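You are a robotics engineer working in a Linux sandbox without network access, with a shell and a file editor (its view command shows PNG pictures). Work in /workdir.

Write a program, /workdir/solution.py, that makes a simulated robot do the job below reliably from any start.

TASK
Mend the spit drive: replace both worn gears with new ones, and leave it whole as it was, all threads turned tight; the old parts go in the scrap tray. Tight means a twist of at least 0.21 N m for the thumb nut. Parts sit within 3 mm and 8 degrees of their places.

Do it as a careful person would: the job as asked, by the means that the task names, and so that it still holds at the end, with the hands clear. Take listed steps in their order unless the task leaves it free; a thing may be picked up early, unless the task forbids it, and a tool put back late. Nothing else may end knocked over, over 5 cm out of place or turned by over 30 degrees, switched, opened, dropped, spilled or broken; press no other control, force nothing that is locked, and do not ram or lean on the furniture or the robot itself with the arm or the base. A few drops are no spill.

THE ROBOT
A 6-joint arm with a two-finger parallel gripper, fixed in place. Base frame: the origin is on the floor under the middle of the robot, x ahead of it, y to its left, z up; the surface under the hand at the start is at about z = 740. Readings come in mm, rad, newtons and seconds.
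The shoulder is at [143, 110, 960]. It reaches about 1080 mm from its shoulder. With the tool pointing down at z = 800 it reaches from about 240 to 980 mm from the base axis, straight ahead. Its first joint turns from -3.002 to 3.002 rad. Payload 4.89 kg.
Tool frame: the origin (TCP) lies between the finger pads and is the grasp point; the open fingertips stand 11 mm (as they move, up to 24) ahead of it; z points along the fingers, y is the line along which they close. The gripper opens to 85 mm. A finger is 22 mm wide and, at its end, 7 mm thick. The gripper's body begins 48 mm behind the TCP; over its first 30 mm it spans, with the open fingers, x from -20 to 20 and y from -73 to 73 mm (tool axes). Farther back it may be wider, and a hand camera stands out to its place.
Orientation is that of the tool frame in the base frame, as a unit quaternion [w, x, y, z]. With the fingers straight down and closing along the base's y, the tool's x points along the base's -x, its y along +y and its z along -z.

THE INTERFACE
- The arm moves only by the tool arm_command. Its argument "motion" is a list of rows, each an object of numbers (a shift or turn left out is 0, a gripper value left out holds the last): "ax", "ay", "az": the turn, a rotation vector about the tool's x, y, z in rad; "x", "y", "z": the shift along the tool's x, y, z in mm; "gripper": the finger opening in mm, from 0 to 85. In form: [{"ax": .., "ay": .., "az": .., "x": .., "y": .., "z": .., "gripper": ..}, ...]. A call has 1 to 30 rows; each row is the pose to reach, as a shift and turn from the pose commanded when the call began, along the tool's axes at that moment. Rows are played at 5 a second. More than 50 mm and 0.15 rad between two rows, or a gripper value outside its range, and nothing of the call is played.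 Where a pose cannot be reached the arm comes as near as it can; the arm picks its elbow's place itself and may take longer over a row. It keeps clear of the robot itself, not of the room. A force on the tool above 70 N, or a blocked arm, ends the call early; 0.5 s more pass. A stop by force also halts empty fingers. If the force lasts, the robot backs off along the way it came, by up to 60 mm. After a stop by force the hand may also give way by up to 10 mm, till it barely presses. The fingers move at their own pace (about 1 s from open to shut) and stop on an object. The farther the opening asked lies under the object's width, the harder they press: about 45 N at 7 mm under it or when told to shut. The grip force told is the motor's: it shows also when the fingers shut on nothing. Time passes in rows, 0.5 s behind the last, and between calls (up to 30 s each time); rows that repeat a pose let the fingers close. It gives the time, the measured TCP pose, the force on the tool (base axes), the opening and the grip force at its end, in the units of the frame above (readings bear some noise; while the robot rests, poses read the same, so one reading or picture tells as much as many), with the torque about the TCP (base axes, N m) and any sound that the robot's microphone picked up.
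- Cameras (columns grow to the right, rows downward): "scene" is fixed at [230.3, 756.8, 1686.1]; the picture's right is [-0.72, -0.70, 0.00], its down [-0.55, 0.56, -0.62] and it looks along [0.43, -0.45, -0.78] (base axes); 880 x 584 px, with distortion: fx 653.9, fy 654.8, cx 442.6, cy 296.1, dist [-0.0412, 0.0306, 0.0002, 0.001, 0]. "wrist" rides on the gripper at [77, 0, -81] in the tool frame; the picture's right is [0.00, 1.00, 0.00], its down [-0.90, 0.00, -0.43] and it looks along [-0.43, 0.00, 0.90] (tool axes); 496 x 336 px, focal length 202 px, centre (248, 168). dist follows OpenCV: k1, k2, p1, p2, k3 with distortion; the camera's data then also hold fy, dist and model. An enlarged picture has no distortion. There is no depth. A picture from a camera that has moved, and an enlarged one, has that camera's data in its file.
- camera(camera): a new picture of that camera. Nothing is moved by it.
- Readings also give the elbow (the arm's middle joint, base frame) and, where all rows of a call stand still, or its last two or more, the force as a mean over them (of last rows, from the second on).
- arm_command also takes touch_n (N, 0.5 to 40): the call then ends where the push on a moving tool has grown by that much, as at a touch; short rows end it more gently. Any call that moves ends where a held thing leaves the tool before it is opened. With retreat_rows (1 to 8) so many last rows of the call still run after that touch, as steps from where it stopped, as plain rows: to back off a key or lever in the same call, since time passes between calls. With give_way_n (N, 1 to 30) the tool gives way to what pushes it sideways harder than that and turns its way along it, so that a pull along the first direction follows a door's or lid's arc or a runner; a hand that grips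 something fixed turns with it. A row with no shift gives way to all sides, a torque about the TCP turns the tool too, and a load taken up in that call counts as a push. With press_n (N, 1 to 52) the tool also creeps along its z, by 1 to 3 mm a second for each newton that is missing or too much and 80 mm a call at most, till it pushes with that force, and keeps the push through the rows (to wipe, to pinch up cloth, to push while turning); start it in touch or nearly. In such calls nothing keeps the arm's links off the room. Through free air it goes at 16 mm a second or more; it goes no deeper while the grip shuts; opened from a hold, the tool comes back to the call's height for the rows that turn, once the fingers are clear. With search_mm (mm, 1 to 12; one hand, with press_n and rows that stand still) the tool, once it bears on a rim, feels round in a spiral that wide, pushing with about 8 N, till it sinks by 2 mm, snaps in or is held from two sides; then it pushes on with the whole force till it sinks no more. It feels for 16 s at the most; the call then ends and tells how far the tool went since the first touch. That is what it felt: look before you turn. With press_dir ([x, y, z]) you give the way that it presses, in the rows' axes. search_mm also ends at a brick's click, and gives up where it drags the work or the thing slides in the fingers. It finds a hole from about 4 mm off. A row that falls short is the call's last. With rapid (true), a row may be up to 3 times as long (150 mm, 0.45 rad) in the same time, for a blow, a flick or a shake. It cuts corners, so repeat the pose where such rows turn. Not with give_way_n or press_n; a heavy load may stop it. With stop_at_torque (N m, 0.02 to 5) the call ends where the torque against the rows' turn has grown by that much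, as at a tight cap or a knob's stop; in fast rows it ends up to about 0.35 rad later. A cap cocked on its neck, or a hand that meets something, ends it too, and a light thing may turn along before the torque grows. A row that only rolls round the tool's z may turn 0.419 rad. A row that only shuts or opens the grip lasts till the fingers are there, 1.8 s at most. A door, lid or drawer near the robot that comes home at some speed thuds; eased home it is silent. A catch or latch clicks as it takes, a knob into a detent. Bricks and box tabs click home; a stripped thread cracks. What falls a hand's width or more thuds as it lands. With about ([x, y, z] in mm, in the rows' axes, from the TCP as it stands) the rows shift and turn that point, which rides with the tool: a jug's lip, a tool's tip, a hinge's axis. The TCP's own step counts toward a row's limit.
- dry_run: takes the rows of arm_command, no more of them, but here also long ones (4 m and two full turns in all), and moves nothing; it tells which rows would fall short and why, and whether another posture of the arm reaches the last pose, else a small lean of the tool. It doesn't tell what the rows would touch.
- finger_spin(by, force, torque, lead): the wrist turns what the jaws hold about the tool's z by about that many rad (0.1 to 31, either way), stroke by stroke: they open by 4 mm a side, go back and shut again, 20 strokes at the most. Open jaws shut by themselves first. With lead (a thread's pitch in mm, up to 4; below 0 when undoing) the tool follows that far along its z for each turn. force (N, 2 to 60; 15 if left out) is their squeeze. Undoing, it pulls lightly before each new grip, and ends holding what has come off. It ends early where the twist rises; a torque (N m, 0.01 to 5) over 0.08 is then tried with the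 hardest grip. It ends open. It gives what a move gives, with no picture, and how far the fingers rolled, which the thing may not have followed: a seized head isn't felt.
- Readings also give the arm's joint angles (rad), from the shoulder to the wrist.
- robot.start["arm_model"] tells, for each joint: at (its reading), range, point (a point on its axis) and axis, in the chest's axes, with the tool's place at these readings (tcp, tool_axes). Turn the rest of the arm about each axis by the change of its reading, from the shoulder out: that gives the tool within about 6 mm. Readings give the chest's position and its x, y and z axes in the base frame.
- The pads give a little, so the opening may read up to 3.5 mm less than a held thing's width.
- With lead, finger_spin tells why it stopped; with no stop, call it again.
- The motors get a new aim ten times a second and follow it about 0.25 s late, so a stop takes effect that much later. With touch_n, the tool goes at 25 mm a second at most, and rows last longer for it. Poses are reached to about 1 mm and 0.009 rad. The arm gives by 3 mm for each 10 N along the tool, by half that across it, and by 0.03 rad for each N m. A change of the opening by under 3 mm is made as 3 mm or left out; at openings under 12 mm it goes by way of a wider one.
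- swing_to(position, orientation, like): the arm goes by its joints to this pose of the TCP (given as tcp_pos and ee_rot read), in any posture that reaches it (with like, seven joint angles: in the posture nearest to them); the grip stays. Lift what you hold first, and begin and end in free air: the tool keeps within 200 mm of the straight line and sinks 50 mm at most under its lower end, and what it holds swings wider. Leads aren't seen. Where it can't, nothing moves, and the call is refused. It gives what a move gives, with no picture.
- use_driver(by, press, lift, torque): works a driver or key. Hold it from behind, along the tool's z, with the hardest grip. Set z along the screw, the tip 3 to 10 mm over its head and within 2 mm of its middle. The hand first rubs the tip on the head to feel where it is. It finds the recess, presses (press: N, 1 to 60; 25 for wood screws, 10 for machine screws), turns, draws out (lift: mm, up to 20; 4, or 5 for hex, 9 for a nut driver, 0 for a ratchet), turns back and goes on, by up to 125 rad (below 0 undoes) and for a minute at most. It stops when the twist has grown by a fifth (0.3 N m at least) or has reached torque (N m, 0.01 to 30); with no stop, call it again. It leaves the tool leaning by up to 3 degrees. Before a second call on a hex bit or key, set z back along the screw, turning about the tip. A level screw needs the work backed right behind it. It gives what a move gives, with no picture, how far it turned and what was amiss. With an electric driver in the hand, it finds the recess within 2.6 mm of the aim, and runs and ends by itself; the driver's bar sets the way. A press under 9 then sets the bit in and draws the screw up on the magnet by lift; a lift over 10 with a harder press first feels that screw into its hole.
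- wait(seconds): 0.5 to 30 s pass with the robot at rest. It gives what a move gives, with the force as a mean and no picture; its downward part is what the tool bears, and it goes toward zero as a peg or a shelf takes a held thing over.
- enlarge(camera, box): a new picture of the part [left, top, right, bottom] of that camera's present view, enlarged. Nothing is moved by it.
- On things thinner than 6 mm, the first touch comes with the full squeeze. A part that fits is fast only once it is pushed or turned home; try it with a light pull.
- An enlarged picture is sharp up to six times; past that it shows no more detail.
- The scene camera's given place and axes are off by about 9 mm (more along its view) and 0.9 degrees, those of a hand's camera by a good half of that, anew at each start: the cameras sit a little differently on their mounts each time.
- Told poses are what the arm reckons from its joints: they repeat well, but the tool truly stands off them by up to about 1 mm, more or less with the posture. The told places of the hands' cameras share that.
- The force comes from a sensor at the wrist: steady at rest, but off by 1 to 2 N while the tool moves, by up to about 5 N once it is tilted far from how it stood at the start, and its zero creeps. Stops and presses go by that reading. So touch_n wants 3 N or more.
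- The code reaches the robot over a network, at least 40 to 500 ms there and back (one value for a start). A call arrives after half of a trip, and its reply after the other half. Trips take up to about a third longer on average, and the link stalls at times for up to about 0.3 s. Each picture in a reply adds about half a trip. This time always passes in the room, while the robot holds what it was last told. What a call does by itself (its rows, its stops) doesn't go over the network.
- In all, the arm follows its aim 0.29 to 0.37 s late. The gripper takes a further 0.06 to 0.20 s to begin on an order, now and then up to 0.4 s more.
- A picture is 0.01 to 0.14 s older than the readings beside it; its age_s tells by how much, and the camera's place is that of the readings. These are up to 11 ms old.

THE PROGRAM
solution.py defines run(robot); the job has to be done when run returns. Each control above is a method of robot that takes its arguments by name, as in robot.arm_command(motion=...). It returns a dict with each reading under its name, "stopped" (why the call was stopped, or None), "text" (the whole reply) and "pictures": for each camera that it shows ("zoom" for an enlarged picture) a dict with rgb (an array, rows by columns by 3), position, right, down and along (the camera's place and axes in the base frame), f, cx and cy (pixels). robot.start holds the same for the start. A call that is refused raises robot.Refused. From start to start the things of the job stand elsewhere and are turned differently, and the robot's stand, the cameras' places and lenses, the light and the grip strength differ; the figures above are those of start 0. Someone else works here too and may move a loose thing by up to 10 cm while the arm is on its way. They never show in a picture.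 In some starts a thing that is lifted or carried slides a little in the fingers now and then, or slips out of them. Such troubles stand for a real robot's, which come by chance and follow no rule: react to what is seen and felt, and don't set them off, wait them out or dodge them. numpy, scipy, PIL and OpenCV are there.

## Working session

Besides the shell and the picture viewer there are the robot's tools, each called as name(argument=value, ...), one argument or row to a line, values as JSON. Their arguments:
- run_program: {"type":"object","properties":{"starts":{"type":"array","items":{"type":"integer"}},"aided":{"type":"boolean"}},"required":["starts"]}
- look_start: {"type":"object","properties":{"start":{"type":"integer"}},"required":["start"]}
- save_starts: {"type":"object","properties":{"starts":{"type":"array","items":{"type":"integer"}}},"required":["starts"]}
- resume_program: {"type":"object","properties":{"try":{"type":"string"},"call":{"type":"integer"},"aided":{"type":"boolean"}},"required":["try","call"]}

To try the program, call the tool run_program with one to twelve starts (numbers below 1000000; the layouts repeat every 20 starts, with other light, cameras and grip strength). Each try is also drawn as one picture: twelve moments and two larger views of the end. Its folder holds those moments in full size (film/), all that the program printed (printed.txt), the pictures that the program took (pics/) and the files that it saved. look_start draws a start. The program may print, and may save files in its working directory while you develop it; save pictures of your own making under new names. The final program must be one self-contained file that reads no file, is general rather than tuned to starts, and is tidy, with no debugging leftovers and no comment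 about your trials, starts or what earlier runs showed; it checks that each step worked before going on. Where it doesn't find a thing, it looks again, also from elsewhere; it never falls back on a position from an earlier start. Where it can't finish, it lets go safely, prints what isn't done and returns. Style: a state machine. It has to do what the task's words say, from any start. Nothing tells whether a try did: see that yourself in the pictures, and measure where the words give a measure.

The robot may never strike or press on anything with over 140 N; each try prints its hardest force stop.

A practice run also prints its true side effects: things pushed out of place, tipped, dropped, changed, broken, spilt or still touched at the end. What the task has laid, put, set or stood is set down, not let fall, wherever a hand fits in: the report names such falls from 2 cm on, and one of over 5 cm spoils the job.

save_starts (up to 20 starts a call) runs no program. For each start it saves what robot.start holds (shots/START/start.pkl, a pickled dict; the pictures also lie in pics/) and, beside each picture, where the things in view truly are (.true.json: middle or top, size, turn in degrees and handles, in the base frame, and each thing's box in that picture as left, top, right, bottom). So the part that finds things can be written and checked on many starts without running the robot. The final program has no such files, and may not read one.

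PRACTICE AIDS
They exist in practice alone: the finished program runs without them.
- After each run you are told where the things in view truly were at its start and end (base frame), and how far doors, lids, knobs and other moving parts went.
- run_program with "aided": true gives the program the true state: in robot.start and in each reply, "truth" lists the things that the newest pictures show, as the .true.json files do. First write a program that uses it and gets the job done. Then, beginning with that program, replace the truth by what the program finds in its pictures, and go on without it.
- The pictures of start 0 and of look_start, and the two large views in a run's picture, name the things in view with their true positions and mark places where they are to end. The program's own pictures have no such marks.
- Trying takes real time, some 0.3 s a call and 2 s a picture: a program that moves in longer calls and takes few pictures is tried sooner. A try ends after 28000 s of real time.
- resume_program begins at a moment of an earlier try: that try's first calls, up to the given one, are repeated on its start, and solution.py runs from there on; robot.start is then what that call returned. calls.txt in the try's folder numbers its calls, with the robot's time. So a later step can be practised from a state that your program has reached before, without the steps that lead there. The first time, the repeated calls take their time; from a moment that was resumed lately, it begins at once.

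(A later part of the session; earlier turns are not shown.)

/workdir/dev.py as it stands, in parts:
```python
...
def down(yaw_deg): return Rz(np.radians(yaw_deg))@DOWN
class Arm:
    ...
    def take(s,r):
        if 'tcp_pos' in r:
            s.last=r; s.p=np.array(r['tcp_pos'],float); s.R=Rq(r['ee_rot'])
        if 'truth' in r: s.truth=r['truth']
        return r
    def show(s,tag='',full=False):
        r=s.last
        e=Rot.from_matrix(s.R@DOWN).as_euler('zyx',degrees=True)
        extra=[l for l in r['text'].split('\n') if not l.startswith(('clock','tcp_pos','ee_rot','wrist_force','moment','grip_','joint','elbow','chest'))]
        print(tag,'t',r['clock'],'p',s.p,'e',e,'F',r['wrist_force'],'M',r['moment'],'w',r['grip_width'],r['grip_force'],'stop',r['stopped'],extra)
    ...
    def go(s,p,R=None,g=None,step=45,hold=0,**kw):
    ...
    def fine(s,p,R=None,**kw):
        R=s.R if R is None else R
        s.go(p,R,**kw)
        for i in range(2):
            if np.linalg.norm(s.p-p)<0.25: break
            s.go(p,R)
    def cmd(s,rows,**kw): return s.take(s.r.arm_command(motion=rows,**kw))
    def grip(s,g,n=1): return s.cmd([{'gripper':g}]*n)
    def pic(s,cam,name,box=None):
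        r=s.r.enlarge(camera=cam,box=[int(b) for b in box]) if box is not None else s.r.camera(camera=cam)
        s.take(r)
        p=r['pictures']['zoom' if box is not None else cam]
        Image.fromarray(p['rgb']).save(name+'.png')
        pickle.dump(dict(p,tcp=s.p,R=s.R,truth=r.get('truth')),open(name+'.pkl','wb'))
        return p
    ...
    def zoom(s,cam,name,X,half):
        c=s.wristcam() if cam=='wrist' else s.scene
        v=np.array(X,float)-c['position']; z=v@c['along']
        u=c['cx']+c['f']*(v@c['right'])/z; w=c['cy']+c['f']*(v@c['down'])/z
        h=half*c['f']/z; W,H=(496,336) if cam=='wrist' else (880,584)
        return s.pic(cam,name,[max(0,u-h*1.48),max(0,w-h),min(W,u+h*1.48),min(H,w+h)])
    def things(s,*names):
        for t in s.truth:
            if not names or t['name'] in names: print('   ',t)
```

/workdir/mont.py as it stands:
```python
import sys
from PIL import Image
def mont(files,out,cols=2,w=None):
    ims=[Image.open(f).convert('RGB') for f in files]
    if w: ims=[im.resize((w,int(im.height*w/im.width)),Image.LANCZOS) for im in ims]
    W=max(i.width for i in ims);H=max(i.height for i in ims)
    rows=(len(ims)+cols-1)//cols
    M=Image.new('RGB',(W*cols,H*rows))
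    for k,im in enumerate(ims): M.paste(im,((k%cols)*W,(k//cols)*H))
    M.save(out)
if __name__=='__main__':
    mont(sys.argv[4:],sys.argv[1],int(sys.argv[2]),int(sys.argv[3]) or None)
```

```bash
cd /workdir; R=runs/010_start4; tail -1 $R/calls.txt; cat $R/printed.txt | grep -v "678.0" | cut -c1-190; python3 mont.py pics/a.png 3 580 $R/c0.png $R/c1.png $R/c2.png
```

```text
300 801.3 s enlarge
 shut t 734.0 p [635.4 347.  804.2] e [99.9  -0.09 -0.07] F [1.5, -0.2, 0.9] M [0.08, -0.03, 0.02] w 30.0 35.1 stop None ['mean force: [0.79, -0.33, 0.74]']
stroke t 736.9 p [635.2 347.1 803.4] e [-106.1    -0.14   -0.18] F [-0.1, -0.3, 1.0] M [0.02, 0.0, 0.05] w 30.0 34.7 stop None []
 shut t 743.5 p [635.2 347.  804.2] e [99.98 -0.1  -0.24] F [-0.3, -0.4, 1.1] M [0.05, -0.03, -0.01] w 27.9 41.4 stop None ['mean force: [0.02, -0.14, 0.96]']
stroke t 746.0 p [635.2 346.9 803.4] e [-106.42   -0.3    -0.21] F [0.5, -0.1, 1.0] M [0.04, -0.03, 0.05] w 27.9 41.9 stop None []
 shut t 752.0 p [635.1 346.9 803.6] e [100.23  -0.38   0.28] F [0.5, -0.4, 1.1] M [0.05, 0.03, 0.02] w 29.6 37.5 stop None ['mean force: [0.08, -0.33, 1.05]']
stroke t 754.5 p [635.1 347.  802.9] e [-106.26   -0.16   -0.02] F [0.8, -0.3, 0.9] M [0.07, 0.03, 0.03] w 29.6 37.4 stop None []
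 shut t 761.3 p [635.3 347.1 804.4] e [99.98 -0.24  0.1 ] F [0.3, -0.2, 0.8] M [0.02, 0.02, 0.0] w 29.2 42.0 stop None ['mean force: [0.05, -0.09, 1.0]']
stroke t 765.2 p [635.3 347.1 803.6] e [-106.42   -0.05   -0.25] F [-0.1, -0.5, -1.5] M [0.07, -0.06, -0.02] w 29.2 42.1 stop None []
 shut t 772.5 p [635.3 347.  803.5] e [100.23  -0.06   0.25] F [0.8, -0.1, 0.6] M [0.04, -0.05, 0.05] w 29.2 34.1 stop None ['mean force: [0.42, -0.36, 0.98]']
stroke t 773.6 p [635.3 346.8 802.5] e [83.35 -0.09  0.24] F [-0.3, -1.1, 1.1] M [0.09, 0.0, -0.43] w 27.6 31.2 stop stopped in row 3: the torque grew by the amount asked; the commanded pose
    {'name': 'thumb nut', 'centre': [635.0, 346.0, 785.0], 'size': [30.0, 30.0, 16.0], 'yaw': -74.0, 'tilt': 0, 'foot_top_z': [777.0, 793.0]}
tighten t 775.2 p [635.3 346.9 802.5] e [81.08 -0.17  0.15] F [-1.1, -0.7, 1.1] M [-0.01, -0.18, 0.57] w 27.6 40.4 stop None []
tighten t 777.5 p [635.3 346.9 802.4] e [75.62 -0.18  0.14] F [2.1, -0.8, -0.5] M [0.37, 0.06, 0.33] w 27.9 40.1 stop None []
tighten t 779.8 p [635.3 346.9 802.5] e [70.62 -0.21  0.29] F [2.0, -0.6, -4.5] M [0.4, 0.33, 0.38] w 27.9 40.8 stop None []
tighten t 781.1 p [635.3 347.  802.5] e [66.08 -0.19  0.12] F [-0.6, -0.5, -4.8] M [-0.25, -0.35, 0.78] w 27.9 41.5 stop None []
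tighten t 782.5 p [635.4 347.1 802.5] e [61.02 -0.2   0.12] F [-0.5, -0.5, -4.4] M [0.02, -0.06, 0.88] w 28.3 41.0 stop None []
tighten t 783.8 p [635.5 347.3 802.4] e [55.95 -0.2   0.11] F [-0.2, -0.9, -4.1] M [-0.01, -0.06, 0.8] w 28.9 43.1 stop None []
tighten t 785.1 p [635.5 347.3 802.2] e [50.05 -0.31  0.15] F [1.8, 1.6, -4.5] M [-0.06, -0.09, 0.65] w 29.6 42.0 stop None []
tighten t 786.5 p [635.5 347.3 802.1] e [45.03 -0.36  0.03] F [0.4, -0.7, -4.3] M [0.11, 0.15, 0.49] w 29.6 42.6 stop None []
tighten t 787.8 p [635.6 347.3 802.1] e [39.52 -0.22  0.08] F [-0.4, -0.7, -4.1] M [-0.01, -0.04, 0.42] w 30.0 43.0 stop None []
tighten t 789.1 p [635.5 347.2 802.1] e [33.97 -0.36 -0.01] F [1.7, 1.4, -4.2] M [0.09, -0.01, 0.25] w 29.6 42.8 stop None []
tighten t 790.5 p [635.5 347.2 802.1] e [28.96 -0.22  0.06] F [-0.2, -0.5, -4.1] M [0.08, 0.08, 0.17] w 29.2 43.0 stop None []
tighten t 791.8 p [635.6 347.2 802.2] e [23.54 -0.16 -0.2 ] F [-0.1, -0.9, -3.7] M [0.18, 0.06, 0.03] w 28.3 42.9 stop None []
    {'name': 'thumb nut', 'centre': [635.0, 346.0, 785.0], 'size': [30.0, 30.0, 16.0], 'yaw': -95.0, 'tilt': 0, 'foot_top_z': [777.0, 793.0]}
[[-0.93 -0.24  0.27]
 [-0.23  0.97  0.07]
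 [-0.28  0.   -0.96]]
```

View /workdir/pics/a.png

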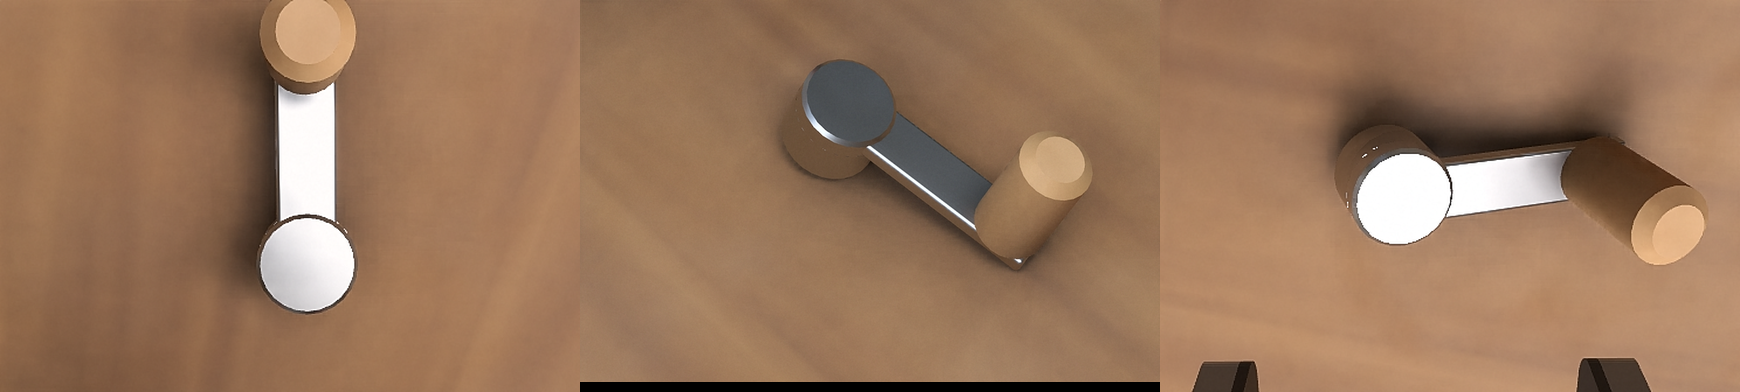

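```bash
cd /workdir; cat > solution.py <<'EOF'
import sys; sys.path.insert(0,'/workdir')
from dev import *
def run(robot):
    a=Arm(robot); a.scene=pickle.load(open('/workdir/shots/4/start.pkl','rb'))['pictures']['scene']
    a.take(robot.wait(seconds=0.5))
    Rt=down(14)@Rot.from_euler('y',-16,degrees=True).as_matrix()
    if Rt[0,2]<0: Rt=down(14)@Rot.from_euler('y',16,degrees=True).as_matrix()
    H=np.array([498.9,399.6,743.2]); up=-Rt[:,2]; print(up)
    a.go(H+up*100,Rt,g=42); a.fine(H+up*60,Rt); a.zoom('wrist','c0',H+up*20,45); a.go(H+up*27.5,Rt,step=6,touch_n=6); a.show(); a.grip(15); a.show()
    a.go(a.p+[0,0,90]); a.go([635,395,870],down(15)); a.fine([635.2,396,840],down(15)); a.zoom('wrist','c1',a.p+[-15,0,-5],40); a.things('hand crank')
    a.go([635.2,396,810],step=2,touch_n=8); a.show('touch')
    for f in (10,20,30,45):
        a.cmd([{}]*6,press_n=f); a.show('press %d'%f); a.pic('wrist','x'); a.things('hand crank','crank gear')
    a.grip(42); a.go([635,396,870]); a.zoom('wrist','c2',[620,390,800],50); a.things('hand crank','crank gear')
    # torque curve
    a.go([635,347,870],down(84),g=40); a.fine([635.2,347,830]); a.go([635.2,347,803.5],step=8); a.grip(20); a.show()
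    for k in range(8):
        a.cmd([{'az':-0.025*j} for j in range(1,4)]); a.show('undo')
    a.pic('wrist','x'); a.things('thumb nut')
    for k in range(9):
        a.cmd([{'az':0.025*j} for j in range(1,4)]); a.show('tight')
        if a.last['moment'][2]>0.5: break
    for k in range(3):
        a.take(robot.wait(seconds=0.5)); a.show('wait')
    a.pic('wrist','x'); a.things('thumb nut')
EOF
```

```text
(no output)
```

resume_program(
  try="010_start4",
  call=300,
  aided=true,
)

```text
start 4: the program ran to its end; ended at 858 s after 46 calls; force stops 0; side effects: spit nut1 is still touched; picture: runs/011_start4/film.png
truly, at the start (base frame, mm): spit gear middle [635.0, 605.0, 770.0], turned -90.0 degrees; spit gear middle [635.0, 521.0, 770.0], turned -90.0 degrees; spit gear middle [635.0, 437.0, 770.0], turned -90.0 degrees; idler gear middle [714.0, 647.0, 752.0], turned -125.0 degrees; idler gear middle [467.0, 602.0, 752.0], turned -171.0 degrees; crank gear middle [634.0, 395.0, 773.0], turned -75.0 degrees; drive cover middle [635.0, 500.0, 787.0], turned -90.0 degrees; thumb nut middle [635.0, 654.0, 785.0], turned -90.0 degrees; thumb nut middle [635.0, 346.0, 785.0], turned -90.0 degrees; hand crank middle [611.0, 389.0, 814.0], turned -75.0 degrees; scrap tray top [600.0, 195.0, 744.0], turned -90.0 degrees
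truly, at the end (base frame, mm): spit gear middle [635.0, 605.0, 770.0], turned -91.0 degrees; spit gear middle [635.0, 521.0, 770.0], turned -93.0 degrees; spit gear middle [635.0, 437.0, 770.0], turned -93.0 degrees; crank gear middle [634.0, 395.0, 773.0], turned -74.0 degrees; drive cover middle [635.0, 499.0, 787.0], turned -90.0 degrees; thumb nut middle [500.0, 678.0, 748.0], turned 89.0 degrees; thumb nut middle [635.0, 346.0, 785.0], turned -88.0 degrees; hand crank middle [609.0, 386.0, 812.0], turned -71.0 degrees; worn gear middle [599.0, 170.0, 756.0], turned -68.0 degrees; worn gear middle [601.0, 219.0, 756.0], turned -68.0 degrees; scrap tray top [600.0, 195.0, 744.0], turned -90.0 degrees; scrap tray middle [600.0, 195.0, 755.0], turned -90.0 degrees; leaflet middle [891.0, 410.0, 873.0], turned -81.0 degrees
ilt': 3, 'foot_top_z': [747.0, 799.0]}
    {'name': 'hand crank', 'centre': [609.0, 386.0, 812.0], 'size': [24.0, 69.0, 52.0], 'yaw': -71.0, 'tilt': 11, 'foot_top_z': [781.0, 844.0]}
 t 842.0 p [635.4 347.3 804.5] e [83.68  0.33 -0.14] F [-1.7, 0.3, 1.3] M [0.06, -0.36, -0.01] w 30.0 39.2 stop None ['mean force: [-0.36, -0.13, 1.46]']
undo t 843.3 p [635.4 347.  804.4] e [87.57  0.25 -0.24] F [-0.2, -0.9, 1.8] M [0.04, 0.13, -0.29] w 30.0 39.6 stop None []
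undo t 844.7 p [635.4 346.9 804.4] e [91.95  0.32 -0.17] F [-0.2, -0.5, 2.3] M [0.02, 0.18, -0.16] w 29.6 38.6 stop None []
undo t 846.0 p [635.4 346.8 804.4] e [96.65  0.15 -0.17] F [1.0, -0.4, 0.5] M [0.07, 0.09, -0.14] w 29.6 37.4 stop None []
undo t 847.3 p [635.4 346.8 804.4] e [101.03   0.16  -0.02] F [0.0, -0.6, 0.9] M [0.06, -0.13, -0.05] w 28.9 35.3 stop None []
undo t 849.3 p [635.4 346.9 804.4] e [105.53   0.3   -0.2 ] F [-2.8, -3.3, 2.7] M [0.0, 0.32, 0.26] w 27.9 41.2 stop None []
undo t 850.7 p [635.4 346.9 804.4] e [108.8    0.13  -0.19] F [-0.8, -0.4, 1.5] M [-0.09, 0.03, -0.42] w 27.6 39.5 stop None []
undo t 852.0 p [635.5 346.8 804.4] e [112.84   0.22  -0.13] F [1.7, -2.3, 0.9] M [0.16, -0.1, -0.61] w 27.9 39.6 stop None []
undo t 853.3 p [635.5 346.7 804.3] e [117.23   0.1    0.06] F [3.3, -2.1, 0.8] M [-0.28, 0.2, -0.51] w 27.9 40.6 stop None []
    {'name': 'thumb nut', 'centre': [500.0, 678.0, 748.0], 'size': [30.0, 30.0, 16.0], 'yaw': 89.0, 'tilt': 0, 'foot_top_z': [740.0, 756.0]}
    {'name': 'thumb nut', 'centre': [635.0, 346.0, 785.0], 'size': [30.0, 30.0, 16.0], 'yaw': -88.0, 'tilt': 0, 'foot_top_z': [777.0, 793.0]}
tight t 854.9 p [635.2 347.2 804.3] e [114.91   0.    -0.  ] F [1.8, -0.1, 0.7] M [0.1, -0.16, 0.53] w 27.6 39.1 stop None []
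wait t 855.9 p [635.2 347.2 804.3] e [114.5   0.   -0. ] F [0.4, 0.0, 2.0] M [-0.13, 0.4, 0.33] w 27.6 39.5 stop None ['mean force: [0.71, -0.32, 1.42]']
wait t 857.0 p [635.2 347.3 804.2] e [114.34   0.    -0.  ] F [-1.2, -0.5, 1.1] M [0.12, -0.35, 0.19] w 27.6 39.7 stop None ['mean force: [0.54, -0.06, 1.45]']
wait t 858.0 p [635.2 347.3 804.2] e [114.34   0.    -0.  ] F [1.9, 0.6, 0.7] M [0.0, 0.44, 0.22] w 27.6 39.5 stop None ['mean force: [0.6, 0.06, 1.41]']
    {'name': 'thumb nut', 'centre': [500.0, 678.0, 748.0], 'size': [30.0, 30.0, 16.0], 'yaw': 89.0, 'tilt': 0, 'foot_top_z': [740.0, 756.0]}
    {'name': 'thumb nut', 'centre': [635.0, 346.0, 785.0], 'size': [30.0, 30.0, 16.0], 'yaw': -88.0, 'tilt': 0, 'foot_top_z': [777.0, 793.0]}
```

```bash
cd /workdir; R=runs/011_start4; tail -1 $R/calls.txt; cat $R/printed.txt | grep -v "678.0" | cut -c1-230 | head -24; python3 mont.py pics/a.png 3 580 $R/c0.png $R/c1.png $R/c2.png
```

```text
346 858.3 s camera
[-0.27 -0.07  0.96]
 t 810.7 p [490.9 397.8 769.8] e [ 14.64 -15.66   3.54] F [-0.2, -0.6, 0.6] M [0.08, 0.0, 0.04] w 42.0 0.1 stop None []
 t 812.9 p [490.9 397.8 769.8] e [ 14.64 -15.66   3.54] F [-0.1, -0.6, 0.7] M [0.08, 0.03, 0.05] w 24.1 41.9 stop None ['mean force: [-0.15, -0.53, 0.62]']
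    {'name': 'hand crank', 'centre': [615.0, 390.0, 838.0], 'size': [24.0, 69.0, 52.0], 'yaw': -75.0, 'tilt': 1, 'foot_top_z': [812.0, 864.0]}
touch t 821.7 p [635.  396.  824.2] e [15.4  -0.21  0.14] F [-0.1, -0.5, -0.3] M [0.06, 0.01, 0.02] w 24.1 42.4 stop stopped in row 12: the force on the tool changed by as much as was asked; the commanded pose now lies on the row'
press 10 t 823.7 p [635.2 395.9 817.2] e [15.4  -0.45  0.06] F [-2.4, -1.8, 9.8] M [0.02, 0.01, 0.03] w 24.1 41.8 stop None ['mean force: [-1.49, -1.02, 4.9]']
    {'name': 'crank gear', 'centre': [635.0, 395.0, 773.0], 'size': [41.0, 41.0, 50.0], 'yaw': -77.0, 'tilt': 2, 'foot_top_z': [748.0, 799.0]}
    {'name': 'hand crank', 'centre': [616.0, 389.0, 817.0], 'size': [24.0, 69.0, 52.0], 'yaw': -75.0, 'tilt': 3, 'foot_top_z': [789.0, 844.0]}
press 20 t 825.8 p [635.2 395.9 816.9] e [15.4  -0.33  0.16] F [-5.4, -3.1, 20.1] M [0.0, 0.07, 0.02] w 24.1 42.2 stop None ['mean force: [-4.72, -2.8, 17.97]']
    {'name': 'crank gear', 'centre': [635.0, 395.0, 773.0], 'size': [41.0, 41.0, 50.0], 'yaw': -77.0, 'tilt': 2, 'foot_top_z': [748.0, 799.0]}
    {'name': 'hand crank', 'centre': [616.0, 389.0, 816.0], 'size': [24.0, 69.0, 52.0], 'yaw': -75.0, 'tilt': 2, 'foot_top_z': [789.0, 844.0]}
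press 30 t 828.0 p [636.5 396.3 808.4] e [15.4  -0.44  0.17] F [-2.7, -1.0, 21.1] M [0.05, 0.11, 0.03] w 24.1 41.2 stop None ['mean force: [-3.79, -2.0, 21.68]']
    {'name': 'crank gear', 'centre': [635.0, 395.0, 773.0], 'size': [41.0, 41.0, 50.0], 'yaw': -77.0, 'tilt': 1, 'foot_top_z': [748.0, 798.0]}
    {'name': 'hand crank', 'centre': [615.0, 389.0, 816.0], 'size': [24.0, 69.0, 52.0], 'yaw': -74.0, 'tilt': 1, 'foot_top_z': [789.0, 842.0]}
press 45 t 830.1 p [637.1 396.3 801.3] e [15.4  -0.57  0.08] F [-7.7, -5.0, 44.3] M [-0.18, 0.28, 0.02] w 23.7 40.7 stop None ['mean force: [-6.0, -3.3, 35.55]']
    {'name': 'crank gear', 'centre': [635.0, 395.0, 773.0], 'size': [41.0, 41.0, 50.0], 'yaw': -77.0, 'tilt': 0, 'foot_top_z': [748.0, 798.0]}
    {'name': 'hand crank', 'centre': [614.0, 388.0, 815.0], 'size': [24.0, 69.0, 52.0], 'yaw': -73.0, 'tilt': 0, 'foot_top_z': [789.0, 841.0]}
    {'name': 'crank gear', 'centre': [634.0, 395.0, 773.0], 'size': [41.0, 41.0, 50.0], 'yaw': -74.0, 'tilt': 3, 'foot_top_z': [747.0, 799.0]}
    {'name': 'hand crank', 'centre': [609.0, 386.0, 812.0], 'size': [24.0, 69.0, 52.0], 'yaw': -71.0, 'tilt': 11, 'foot_top_z': [781.0, 844.0]}
 t 842.0 p [635.4 347.3 804.5] e [83.68  0.33 -0.14] F [-1.7, 0.3, 1.3] M [0.06, -0.36, -0.01] w 30.0 39.2 stop None ['mean force: [-0.36, -0.13, 1.46]']
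undo t 843.3 p [635.4 347.  804.4] e [87.57  0.25 -0.24] F [-0.2, -0.9, 1.8] M [0.04, 0.13, -0.29] w 30.0 39.6 stop None []
undo t 844.7 p [635.4 346.9 804.4] e [91.95  0.32 -0.17] F [-0.2, -0.5, 2.3] M [0.02, 0.18, -0.16] w 29.6 38.6 stop None []
undo t 846.0 p [635.4 346.8 804.4] e [96.65  0.15 -0.17] F [1.0, -0.4, 0.5] M [0.07, 0.09, -0.14] w 29.6 37.4 stop None []
undo t 847.3 p [635.4 346.8 804.4] e [101.03   0.16  -0.02] F [0.0, -0.6, 0.9] M [0.06, -0.13, -0.05] w 28.9 35.3 stop None []
```

```bash
cd /workdir; cat > solution.py <<'EOF'
import sys; sys.path.insert(0,'/workdir')
from dev import *
def run(robot):
    a=Arm(robot); a.scene=pickle.load(open('/workdir/shots/4/start.pkl','rb'))['pictures']['scene']
    a.take(robot.wait(seconds=0.5))
    a.cmd([{'az':-0.1*j} for j in range(1,9)]); a.show('undo'); a.grip(40)
    a.go([635.2,347,803.5],down(40)); a.pic('wrist','x'); a.things('thumb nut')
    for tq in (0.21,0.3,0.45):
        a.take(robot.finger_spin(by=1.2,force=25,torque=tq,lead=1.25)); a.show('spin %g'%tq); a.pic('wrist','x'); a.things('thumb nut')
    a.go([635,347,860]); a.go([633,395.5,860],down(15),g=0); a.zoom('wrist','c0',[620,390,800],50); a.zoom('scene','c1',[620,390,800],50)
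    a.fine([633,395.5,840]); a.go([633,395.5,820],step=2,touch_n=6); a.show('touch')
    for f in (10,20,30,40,50):
        a.cmd([{}]*6,press_n=f); a.show('press %d'%f); a.pic('wrist','x'); a.things('hand crank','crank gear')
    a.go([635,396,870]); a.zoom('wrist','c2',[620,390,800],50); a.things('hand crank','crank gear')
EOF
```

```text
(no output)
```

resume_program(
  try="011_start4",
  call=346,
  aided=true,
)

```text
start 4: the program ran to its end; ended at 929 s after 31 calls; force stops 0; side effects: none; picture: runs/012_start4/film.png
truly, at the start (base frame, mm): spit gear middle [635.0, 605.0, 770.0], turned -90.0 degrees; spit gear middle [635.0, 521.0, 770.0], turned -90.0 degrees; spit gear middle [635.0, 437.0, 770.0], turned -90.0 degrees; idler gear middle [714.0, 647.0, 752.0], turned -125.0 degrees; idler gear middle [467.0, 602.0, 752.0], turned -171.0 degrees; crank gear middle [634.0, 395.0, 773.0], turned -75.0 degrees; drive cover middle [635.0, 500.0, 787.0], turned -90.0 degrees; thumb nut middle [635.0, 654.0, 785.0], turned -90.0 degrees; thumb nut middle [635.0, 346.0, 785.0], turned -90.0 degrees; hand crank middle [611.0, 389.0, 814.0], turned -75.0 degrees; scrap tray top [600.0, 195.0, 744.0], turned -90.0 degrees
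truly, at the end (base frame, mm): spit gear middle [635.0, 605.0, 770.0], turned -91.0 degrees; spit gear middle [635.0, 521.0, 770.0], turned -93.0 degrees; spit gear middle [635.0, 437.0, 770.0], turned -93.0 degrees; crank gear middle [634.0, 395.0, 773.0], turned -74.0 degrees; drive cover middle [635.0, 499.0, 787.0], turned -90.0 degrees; thumb nut middle [500.0, 678.0, 748.0], turned 89.0 degrees; thumb nut middle [635.0, 346.0, 785.0], turned -79.0 degrees; hand crank middle [611.0, 387.0, 813.0], turned -71.0 degrees; worn gear middle [599.0, 170.0, 756.0], turned -68.0 degrees; worn gear middle [601.0, 219.0, 756.0], turned -68.0 degrees; scrap tray top [600.0, 195.0, 744.0], turned -90.0 degrees; scrap tray middle [600.0, 195.0, 755.0], turned -90.0 degrees; leaflet middle [891.0, 410.0, 873.0], turned -81.0 degrees
96.2 832. ] e [14.95 -0.36 -0.07] F [2.5, 0.1, 10.1] M [0.14, -0.12, 0.01] w 0.0 33.1 stop None ['mean force: [2.15, 0.08, 8.3]']
    {'name': 'crank gear', 'centre': [635.0, 395.0, 773.0], 'size': [41.0, 41.0, 50.0], 'yaw': -74.0, 'tilt': 2, 'foot_top_z': [748.0, 799.0]}
    {'name': 'hand crank', 'centre': [612.0, 387.0, 815.0], 'size': [24.0, 69.0, 52.0], 'yaw': -71.0, 'tilt': 1, 'foot_top_z': [788.0, 842.0]}
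press 20 t 921.5 p [635.3 396.3 831.4] e [15.06 -0.34  0.05] F [2.2, 1.1, 19.9] M [0.11, -0.05, 0.01] w 0.0 32.8 stop None ['mean force: [2.4, 1.05, 17.93]']
    {'name': 'crank gear', 'centre': [635.0, 395.0, 773.0], 'size': [41.0, 41.0, 50.0], 'yaw': -74.0, 'tilt': 0, 'foot_top_z': [748.0, 798.0]}
    {'name': 'hand crank', 'centre': [613.0, 387.0, 815.0], 'size': [24.0, 69.0, 52.0], 'yaw': -71.0, 'tilt': 0, 'foot_top_z': [789.0, 841.0]}
press 30 t 923.6 p [636.  396.7 830.4] e [15.06 -0.44  0.17] F [1.2, 1.2, 30.2] M [0.07, 0.09, 0.01] w 0.0 32.8 stop None ['mean force: [1.47, 1.13, 27.68]', 'heard: snap']
    {'name': 'crank gear', 'centre': [635.0, 395.0, 773.0], 'size': [41.0, 41.0, 50.0], 'yaw': -74.0, 'tilt': 0, 'foot_top_z': [748.0, 798.0]}
    {'name': 'hand crank', 'centre': [614.0, 388.0, 814.0], 'size': [24.0, 69.0, 52.0], 'yaw': -71.0, 'tilt': 0, 'foot_top_z': [788.0, 840.0]}
press 40 t 925.7 p [636.2 396.8 830.3] e [15.06 -0.33  0.16] F [-1.0, 0.1, 38.8] M [0.03, 0.18, 0.02] w 0.0 32.9 stop None ['mean force: [-0.71, 0.33, 38.17]']
    {'name': 'crank gear', 'centre': [635.0, 395.0, 773.0], 'size': [41.0, 41.0, 50.0], 'yaw': -74.0, 'tilt': 0, 'foot_top_z': [748.0, 798.0]}
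    {'name': 'hand crank', 'centre': [614.0, 388.0, 814.0], 'size': [24.0, 69.0, 52.0], 'yaw': -71.0, 'tilt': 0, 'foot_top_z': [788.0, 840.0]}
press 50 t 927.9 p [636.3 396.8 830.3] e [15.06 -0.33  0.16] F [-3.1, -0.8, 49.0] M [-0.03, 0.33, 0.02] w 0.0 33.2 stop None ['mean force: [-2.99, -0.81, 48.15]']
    {'name': 'crank gear', 'centre': [635.0, 395.0, 773.0], 'size': [41.0, 41.0, 50.0], 'yaw': -74.0, 'tilt': 0, 'foot_top_z': [748.0, 798.0]}
    {'name': 'hand crank', 'centre': [614.0, 388.0, 814.0], 'size': [24.0, 69.0, 52.0], 'yaw': -71.0, 'tilt': 0, 'foot_top_z': [788.0, 840.0]}
    {'name': 'crank gear', 'centre': [634.0, 395.0, 773.0], 'size': [41.0, 41.0, 50.0], 'yaw': -74.0, 'tilt': 3, 'foot_top_z': [747.0, 799.0]}
    {'name': 'hand crank', 'centre': [611.0, 387.0, 813.0], 'size': [24.0, 69.0, 52.0], 'yaw': -71.0, 'tilt': 3, 'foot_top_z': [786.0, 841.0]}
```

```bash
cd /workdir; R=runs/012_start4; tail -1 $R/calls.txt; cat $R/printed.txt | grep -v "678.0" | cut -c1-300 | head -12; python3 mont.py pics/a.png 3 580 $R/c0.png $R/c1.png $R/c2.png
```

```text
377 929.1 s enlarge
undo t 861.7 p [635.5 347.2 804.2] e [159.61   0.15  -0.21] F [0.1, -0.3, 0.6] M [-0.01, -0.02, -0.01] w 27.6 39.9 stop None []
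    {'name': 'thumb nut', 'centre': [635.0, 346.0, 785.0], 'size': [30.0, 30.0, 16.0], 'yaw': -44.0, 'tilt': 0, 'foot_top_z': [777.0, 793.0]}
spin 0.21 t 881.0 p [635.  347.  802.5] e [15.63 -0.13 -0.1 ] F [0.1, -0.3, 0.8] M [0.04, 0.03, 0.02] w 43.9 0.2 stop the twist at the wrist rose to the torque asked for ['mean force: [0.12, -0.48, 0.57]', 'fingers rolled: 0.384', 'strokes: 2', 'stopped: the twist at the wrist rose to the torque ask
    {'name': 'thumb nut', 'centre': [635.0, 346.0, 785.0], 'size': [30.0, 30.0, 16.0], 'yaw': -57.0, 'tilt': 0, 'foot_top_z': [777.0, 793.0]}
spin 0.3 t 895.0 p [634.9 347.  802.4] e [-2.06 -0.11 -0.12] F [0.3, -0.4, 0.7] M [0.04, 0.03, 0.02] w 41.6 0.1 stop the twist at the wrist rose to the torque asked for ['mean force: [0.27, -0.48, 0.74]', 'fingers rolled: 0.14', 'strokes: 2', 'stopped: the twist at the wrist rose to the torque asked
    {'name': 'thumb nut', 'centre': [635.0, 346.0, 785.0], 'size': [30.0, 30.0, 16.0], 'yaw': -71.0, 'tilt': 0, 'foot_top_z': [777.0, 793.0]}
spin 0.45 t 908.9 p [634.8 347.1 802.3] e [-10.33  -0.11  -0.01] F [0.1, -0.4, 0.8] M [0.05, 0.0, 0.0] w 41.6 0.0 stop the twist at the wrist rose to the torque asked for ['mean force: [0.29, -0.3, 0.78]', 'fingers rolled: 0.0', 'strokes: 2', 'stopped: the twist at the wrist rose to the torque asked
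    {'name': 'thumb nut', 'centre': [635.0, 346.0, 785.0], 'size': [30.0, 30.0, 16.0], 'yaw': -79.0, 'tilt': 0, 'foot_top_z': [777.0, 793.0]}
touch t 917.4 p [633.6 395.2 832.3] e [14.95 -0.58 -0.04] F [1.0, -0.2, 2.6] M [0.1, 0.09, 0.02] w 0.0 26.2 stop stopped in row 8: the force on the tool changed by as much as was asked; the commanded pose now lies on the row's line, as far along as the tool got ["stopped in row 8: the force on the t
press 10 t 919.3 p [634.2 396.2 832. ] e [14.95 -0.36 -0.07] F [2.5, 0.1, 10.1] M [0.14, -0.12, 0.01] w 0.0 33.1 stop None ['mean force: [2.15, 0.08, 8.3]']
    {'name': 'crank gear', 'centre': [635.0, 395.0, 773.0], 'size': [41.0, 41.0, 50.0], 'yaw': -74.0, 'tilt': 2, 'foot_top_z': [748.0, 799.0]}
    {'name': 'hand crank', 'centre': [612.0, 387.0, 815.0], 'size': [24.0, 69.0, 52.0], 'yaw': -71.0, 'tilt': 1, 'foot_top_z': [788.0, 842.0]}
```

```bash
cd /workdir
cat > solution.py <<'EOF'
import sys,time; sys.path.insert(0,'/workdir')
from dev import *
def run(robot):
    a=Arm(robot); print(time.time())
    cp,cR=a.p.copy(),a.R.copy()
    def mv(p,R,hold=0,step=45,tag=''):
        nonlocal cp,cR
        p=np.array(p,float)
        d=cR.T@(p-cp); rv=Rot.from_matrix(cR.T@R).as_rotvec()
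        n=max(1,int(np.ceil(max(np.linalg.norm(d)/step,np.linalg.norm(rv)/0.14))))
        rows=[dict(zip(('x','y','z','ax','ay','az'),map(float,np.r_[d,rv]*min(k,n)/n))) for k in range(1,n+1+hold)]
        a.cmd(rows); cp,cR=p,R
        print(tag,'t',a.last['clock'],'err',a.p-p,np.degrees(Rot.from_matrix(a.R@R.T).as_rotvec()))
    P=np.array([560,250,900.])
    mv(P,down(0),tag='long')
    mv(P,down(0),tag='same')
    mv(P,down(0),tag='same')
    for d in ([0,0,-30],[0,0,30],[30,0,0],[-30,0,0],[0,30,0],[0,-30,0]):
        P=P+d; mv(P,down(0),tag=str(d))
    for d in ([0.5,0,0],[0.5,0,0],[-0.5,0,0],[-0.5,0,0],[0,.5,0],[0,.5,0],[0,-.5,0],[0,-.5,0],[0,0,-3],[0,0,-3],[0,0,-3],[0,0,-3],[0,0,3]):
        P=P+d; mv(P,down(0),tag=str(d))
    P=P+[0,0,-20]; mv(P,down(0),step=3,tag='slow')
    mv(P,down(20),tag='yaw',hold=2); mv(P,down(0),tag='yaw',hold=2)
    try:
        a.cmd([{'az':0.41*k,'z':0.1*k} for k in range(1,5)]); a.show('roll+z')
    except robot.Refused as e: print(e)
    try:
        a.cmd([{'az':-0.8*k} for k in range(1,3)],rapid=True); a.show('rapid')
    except robot.Refused as e: print(e)
    print(time.time())
EOF
```

```text
(no output)
```

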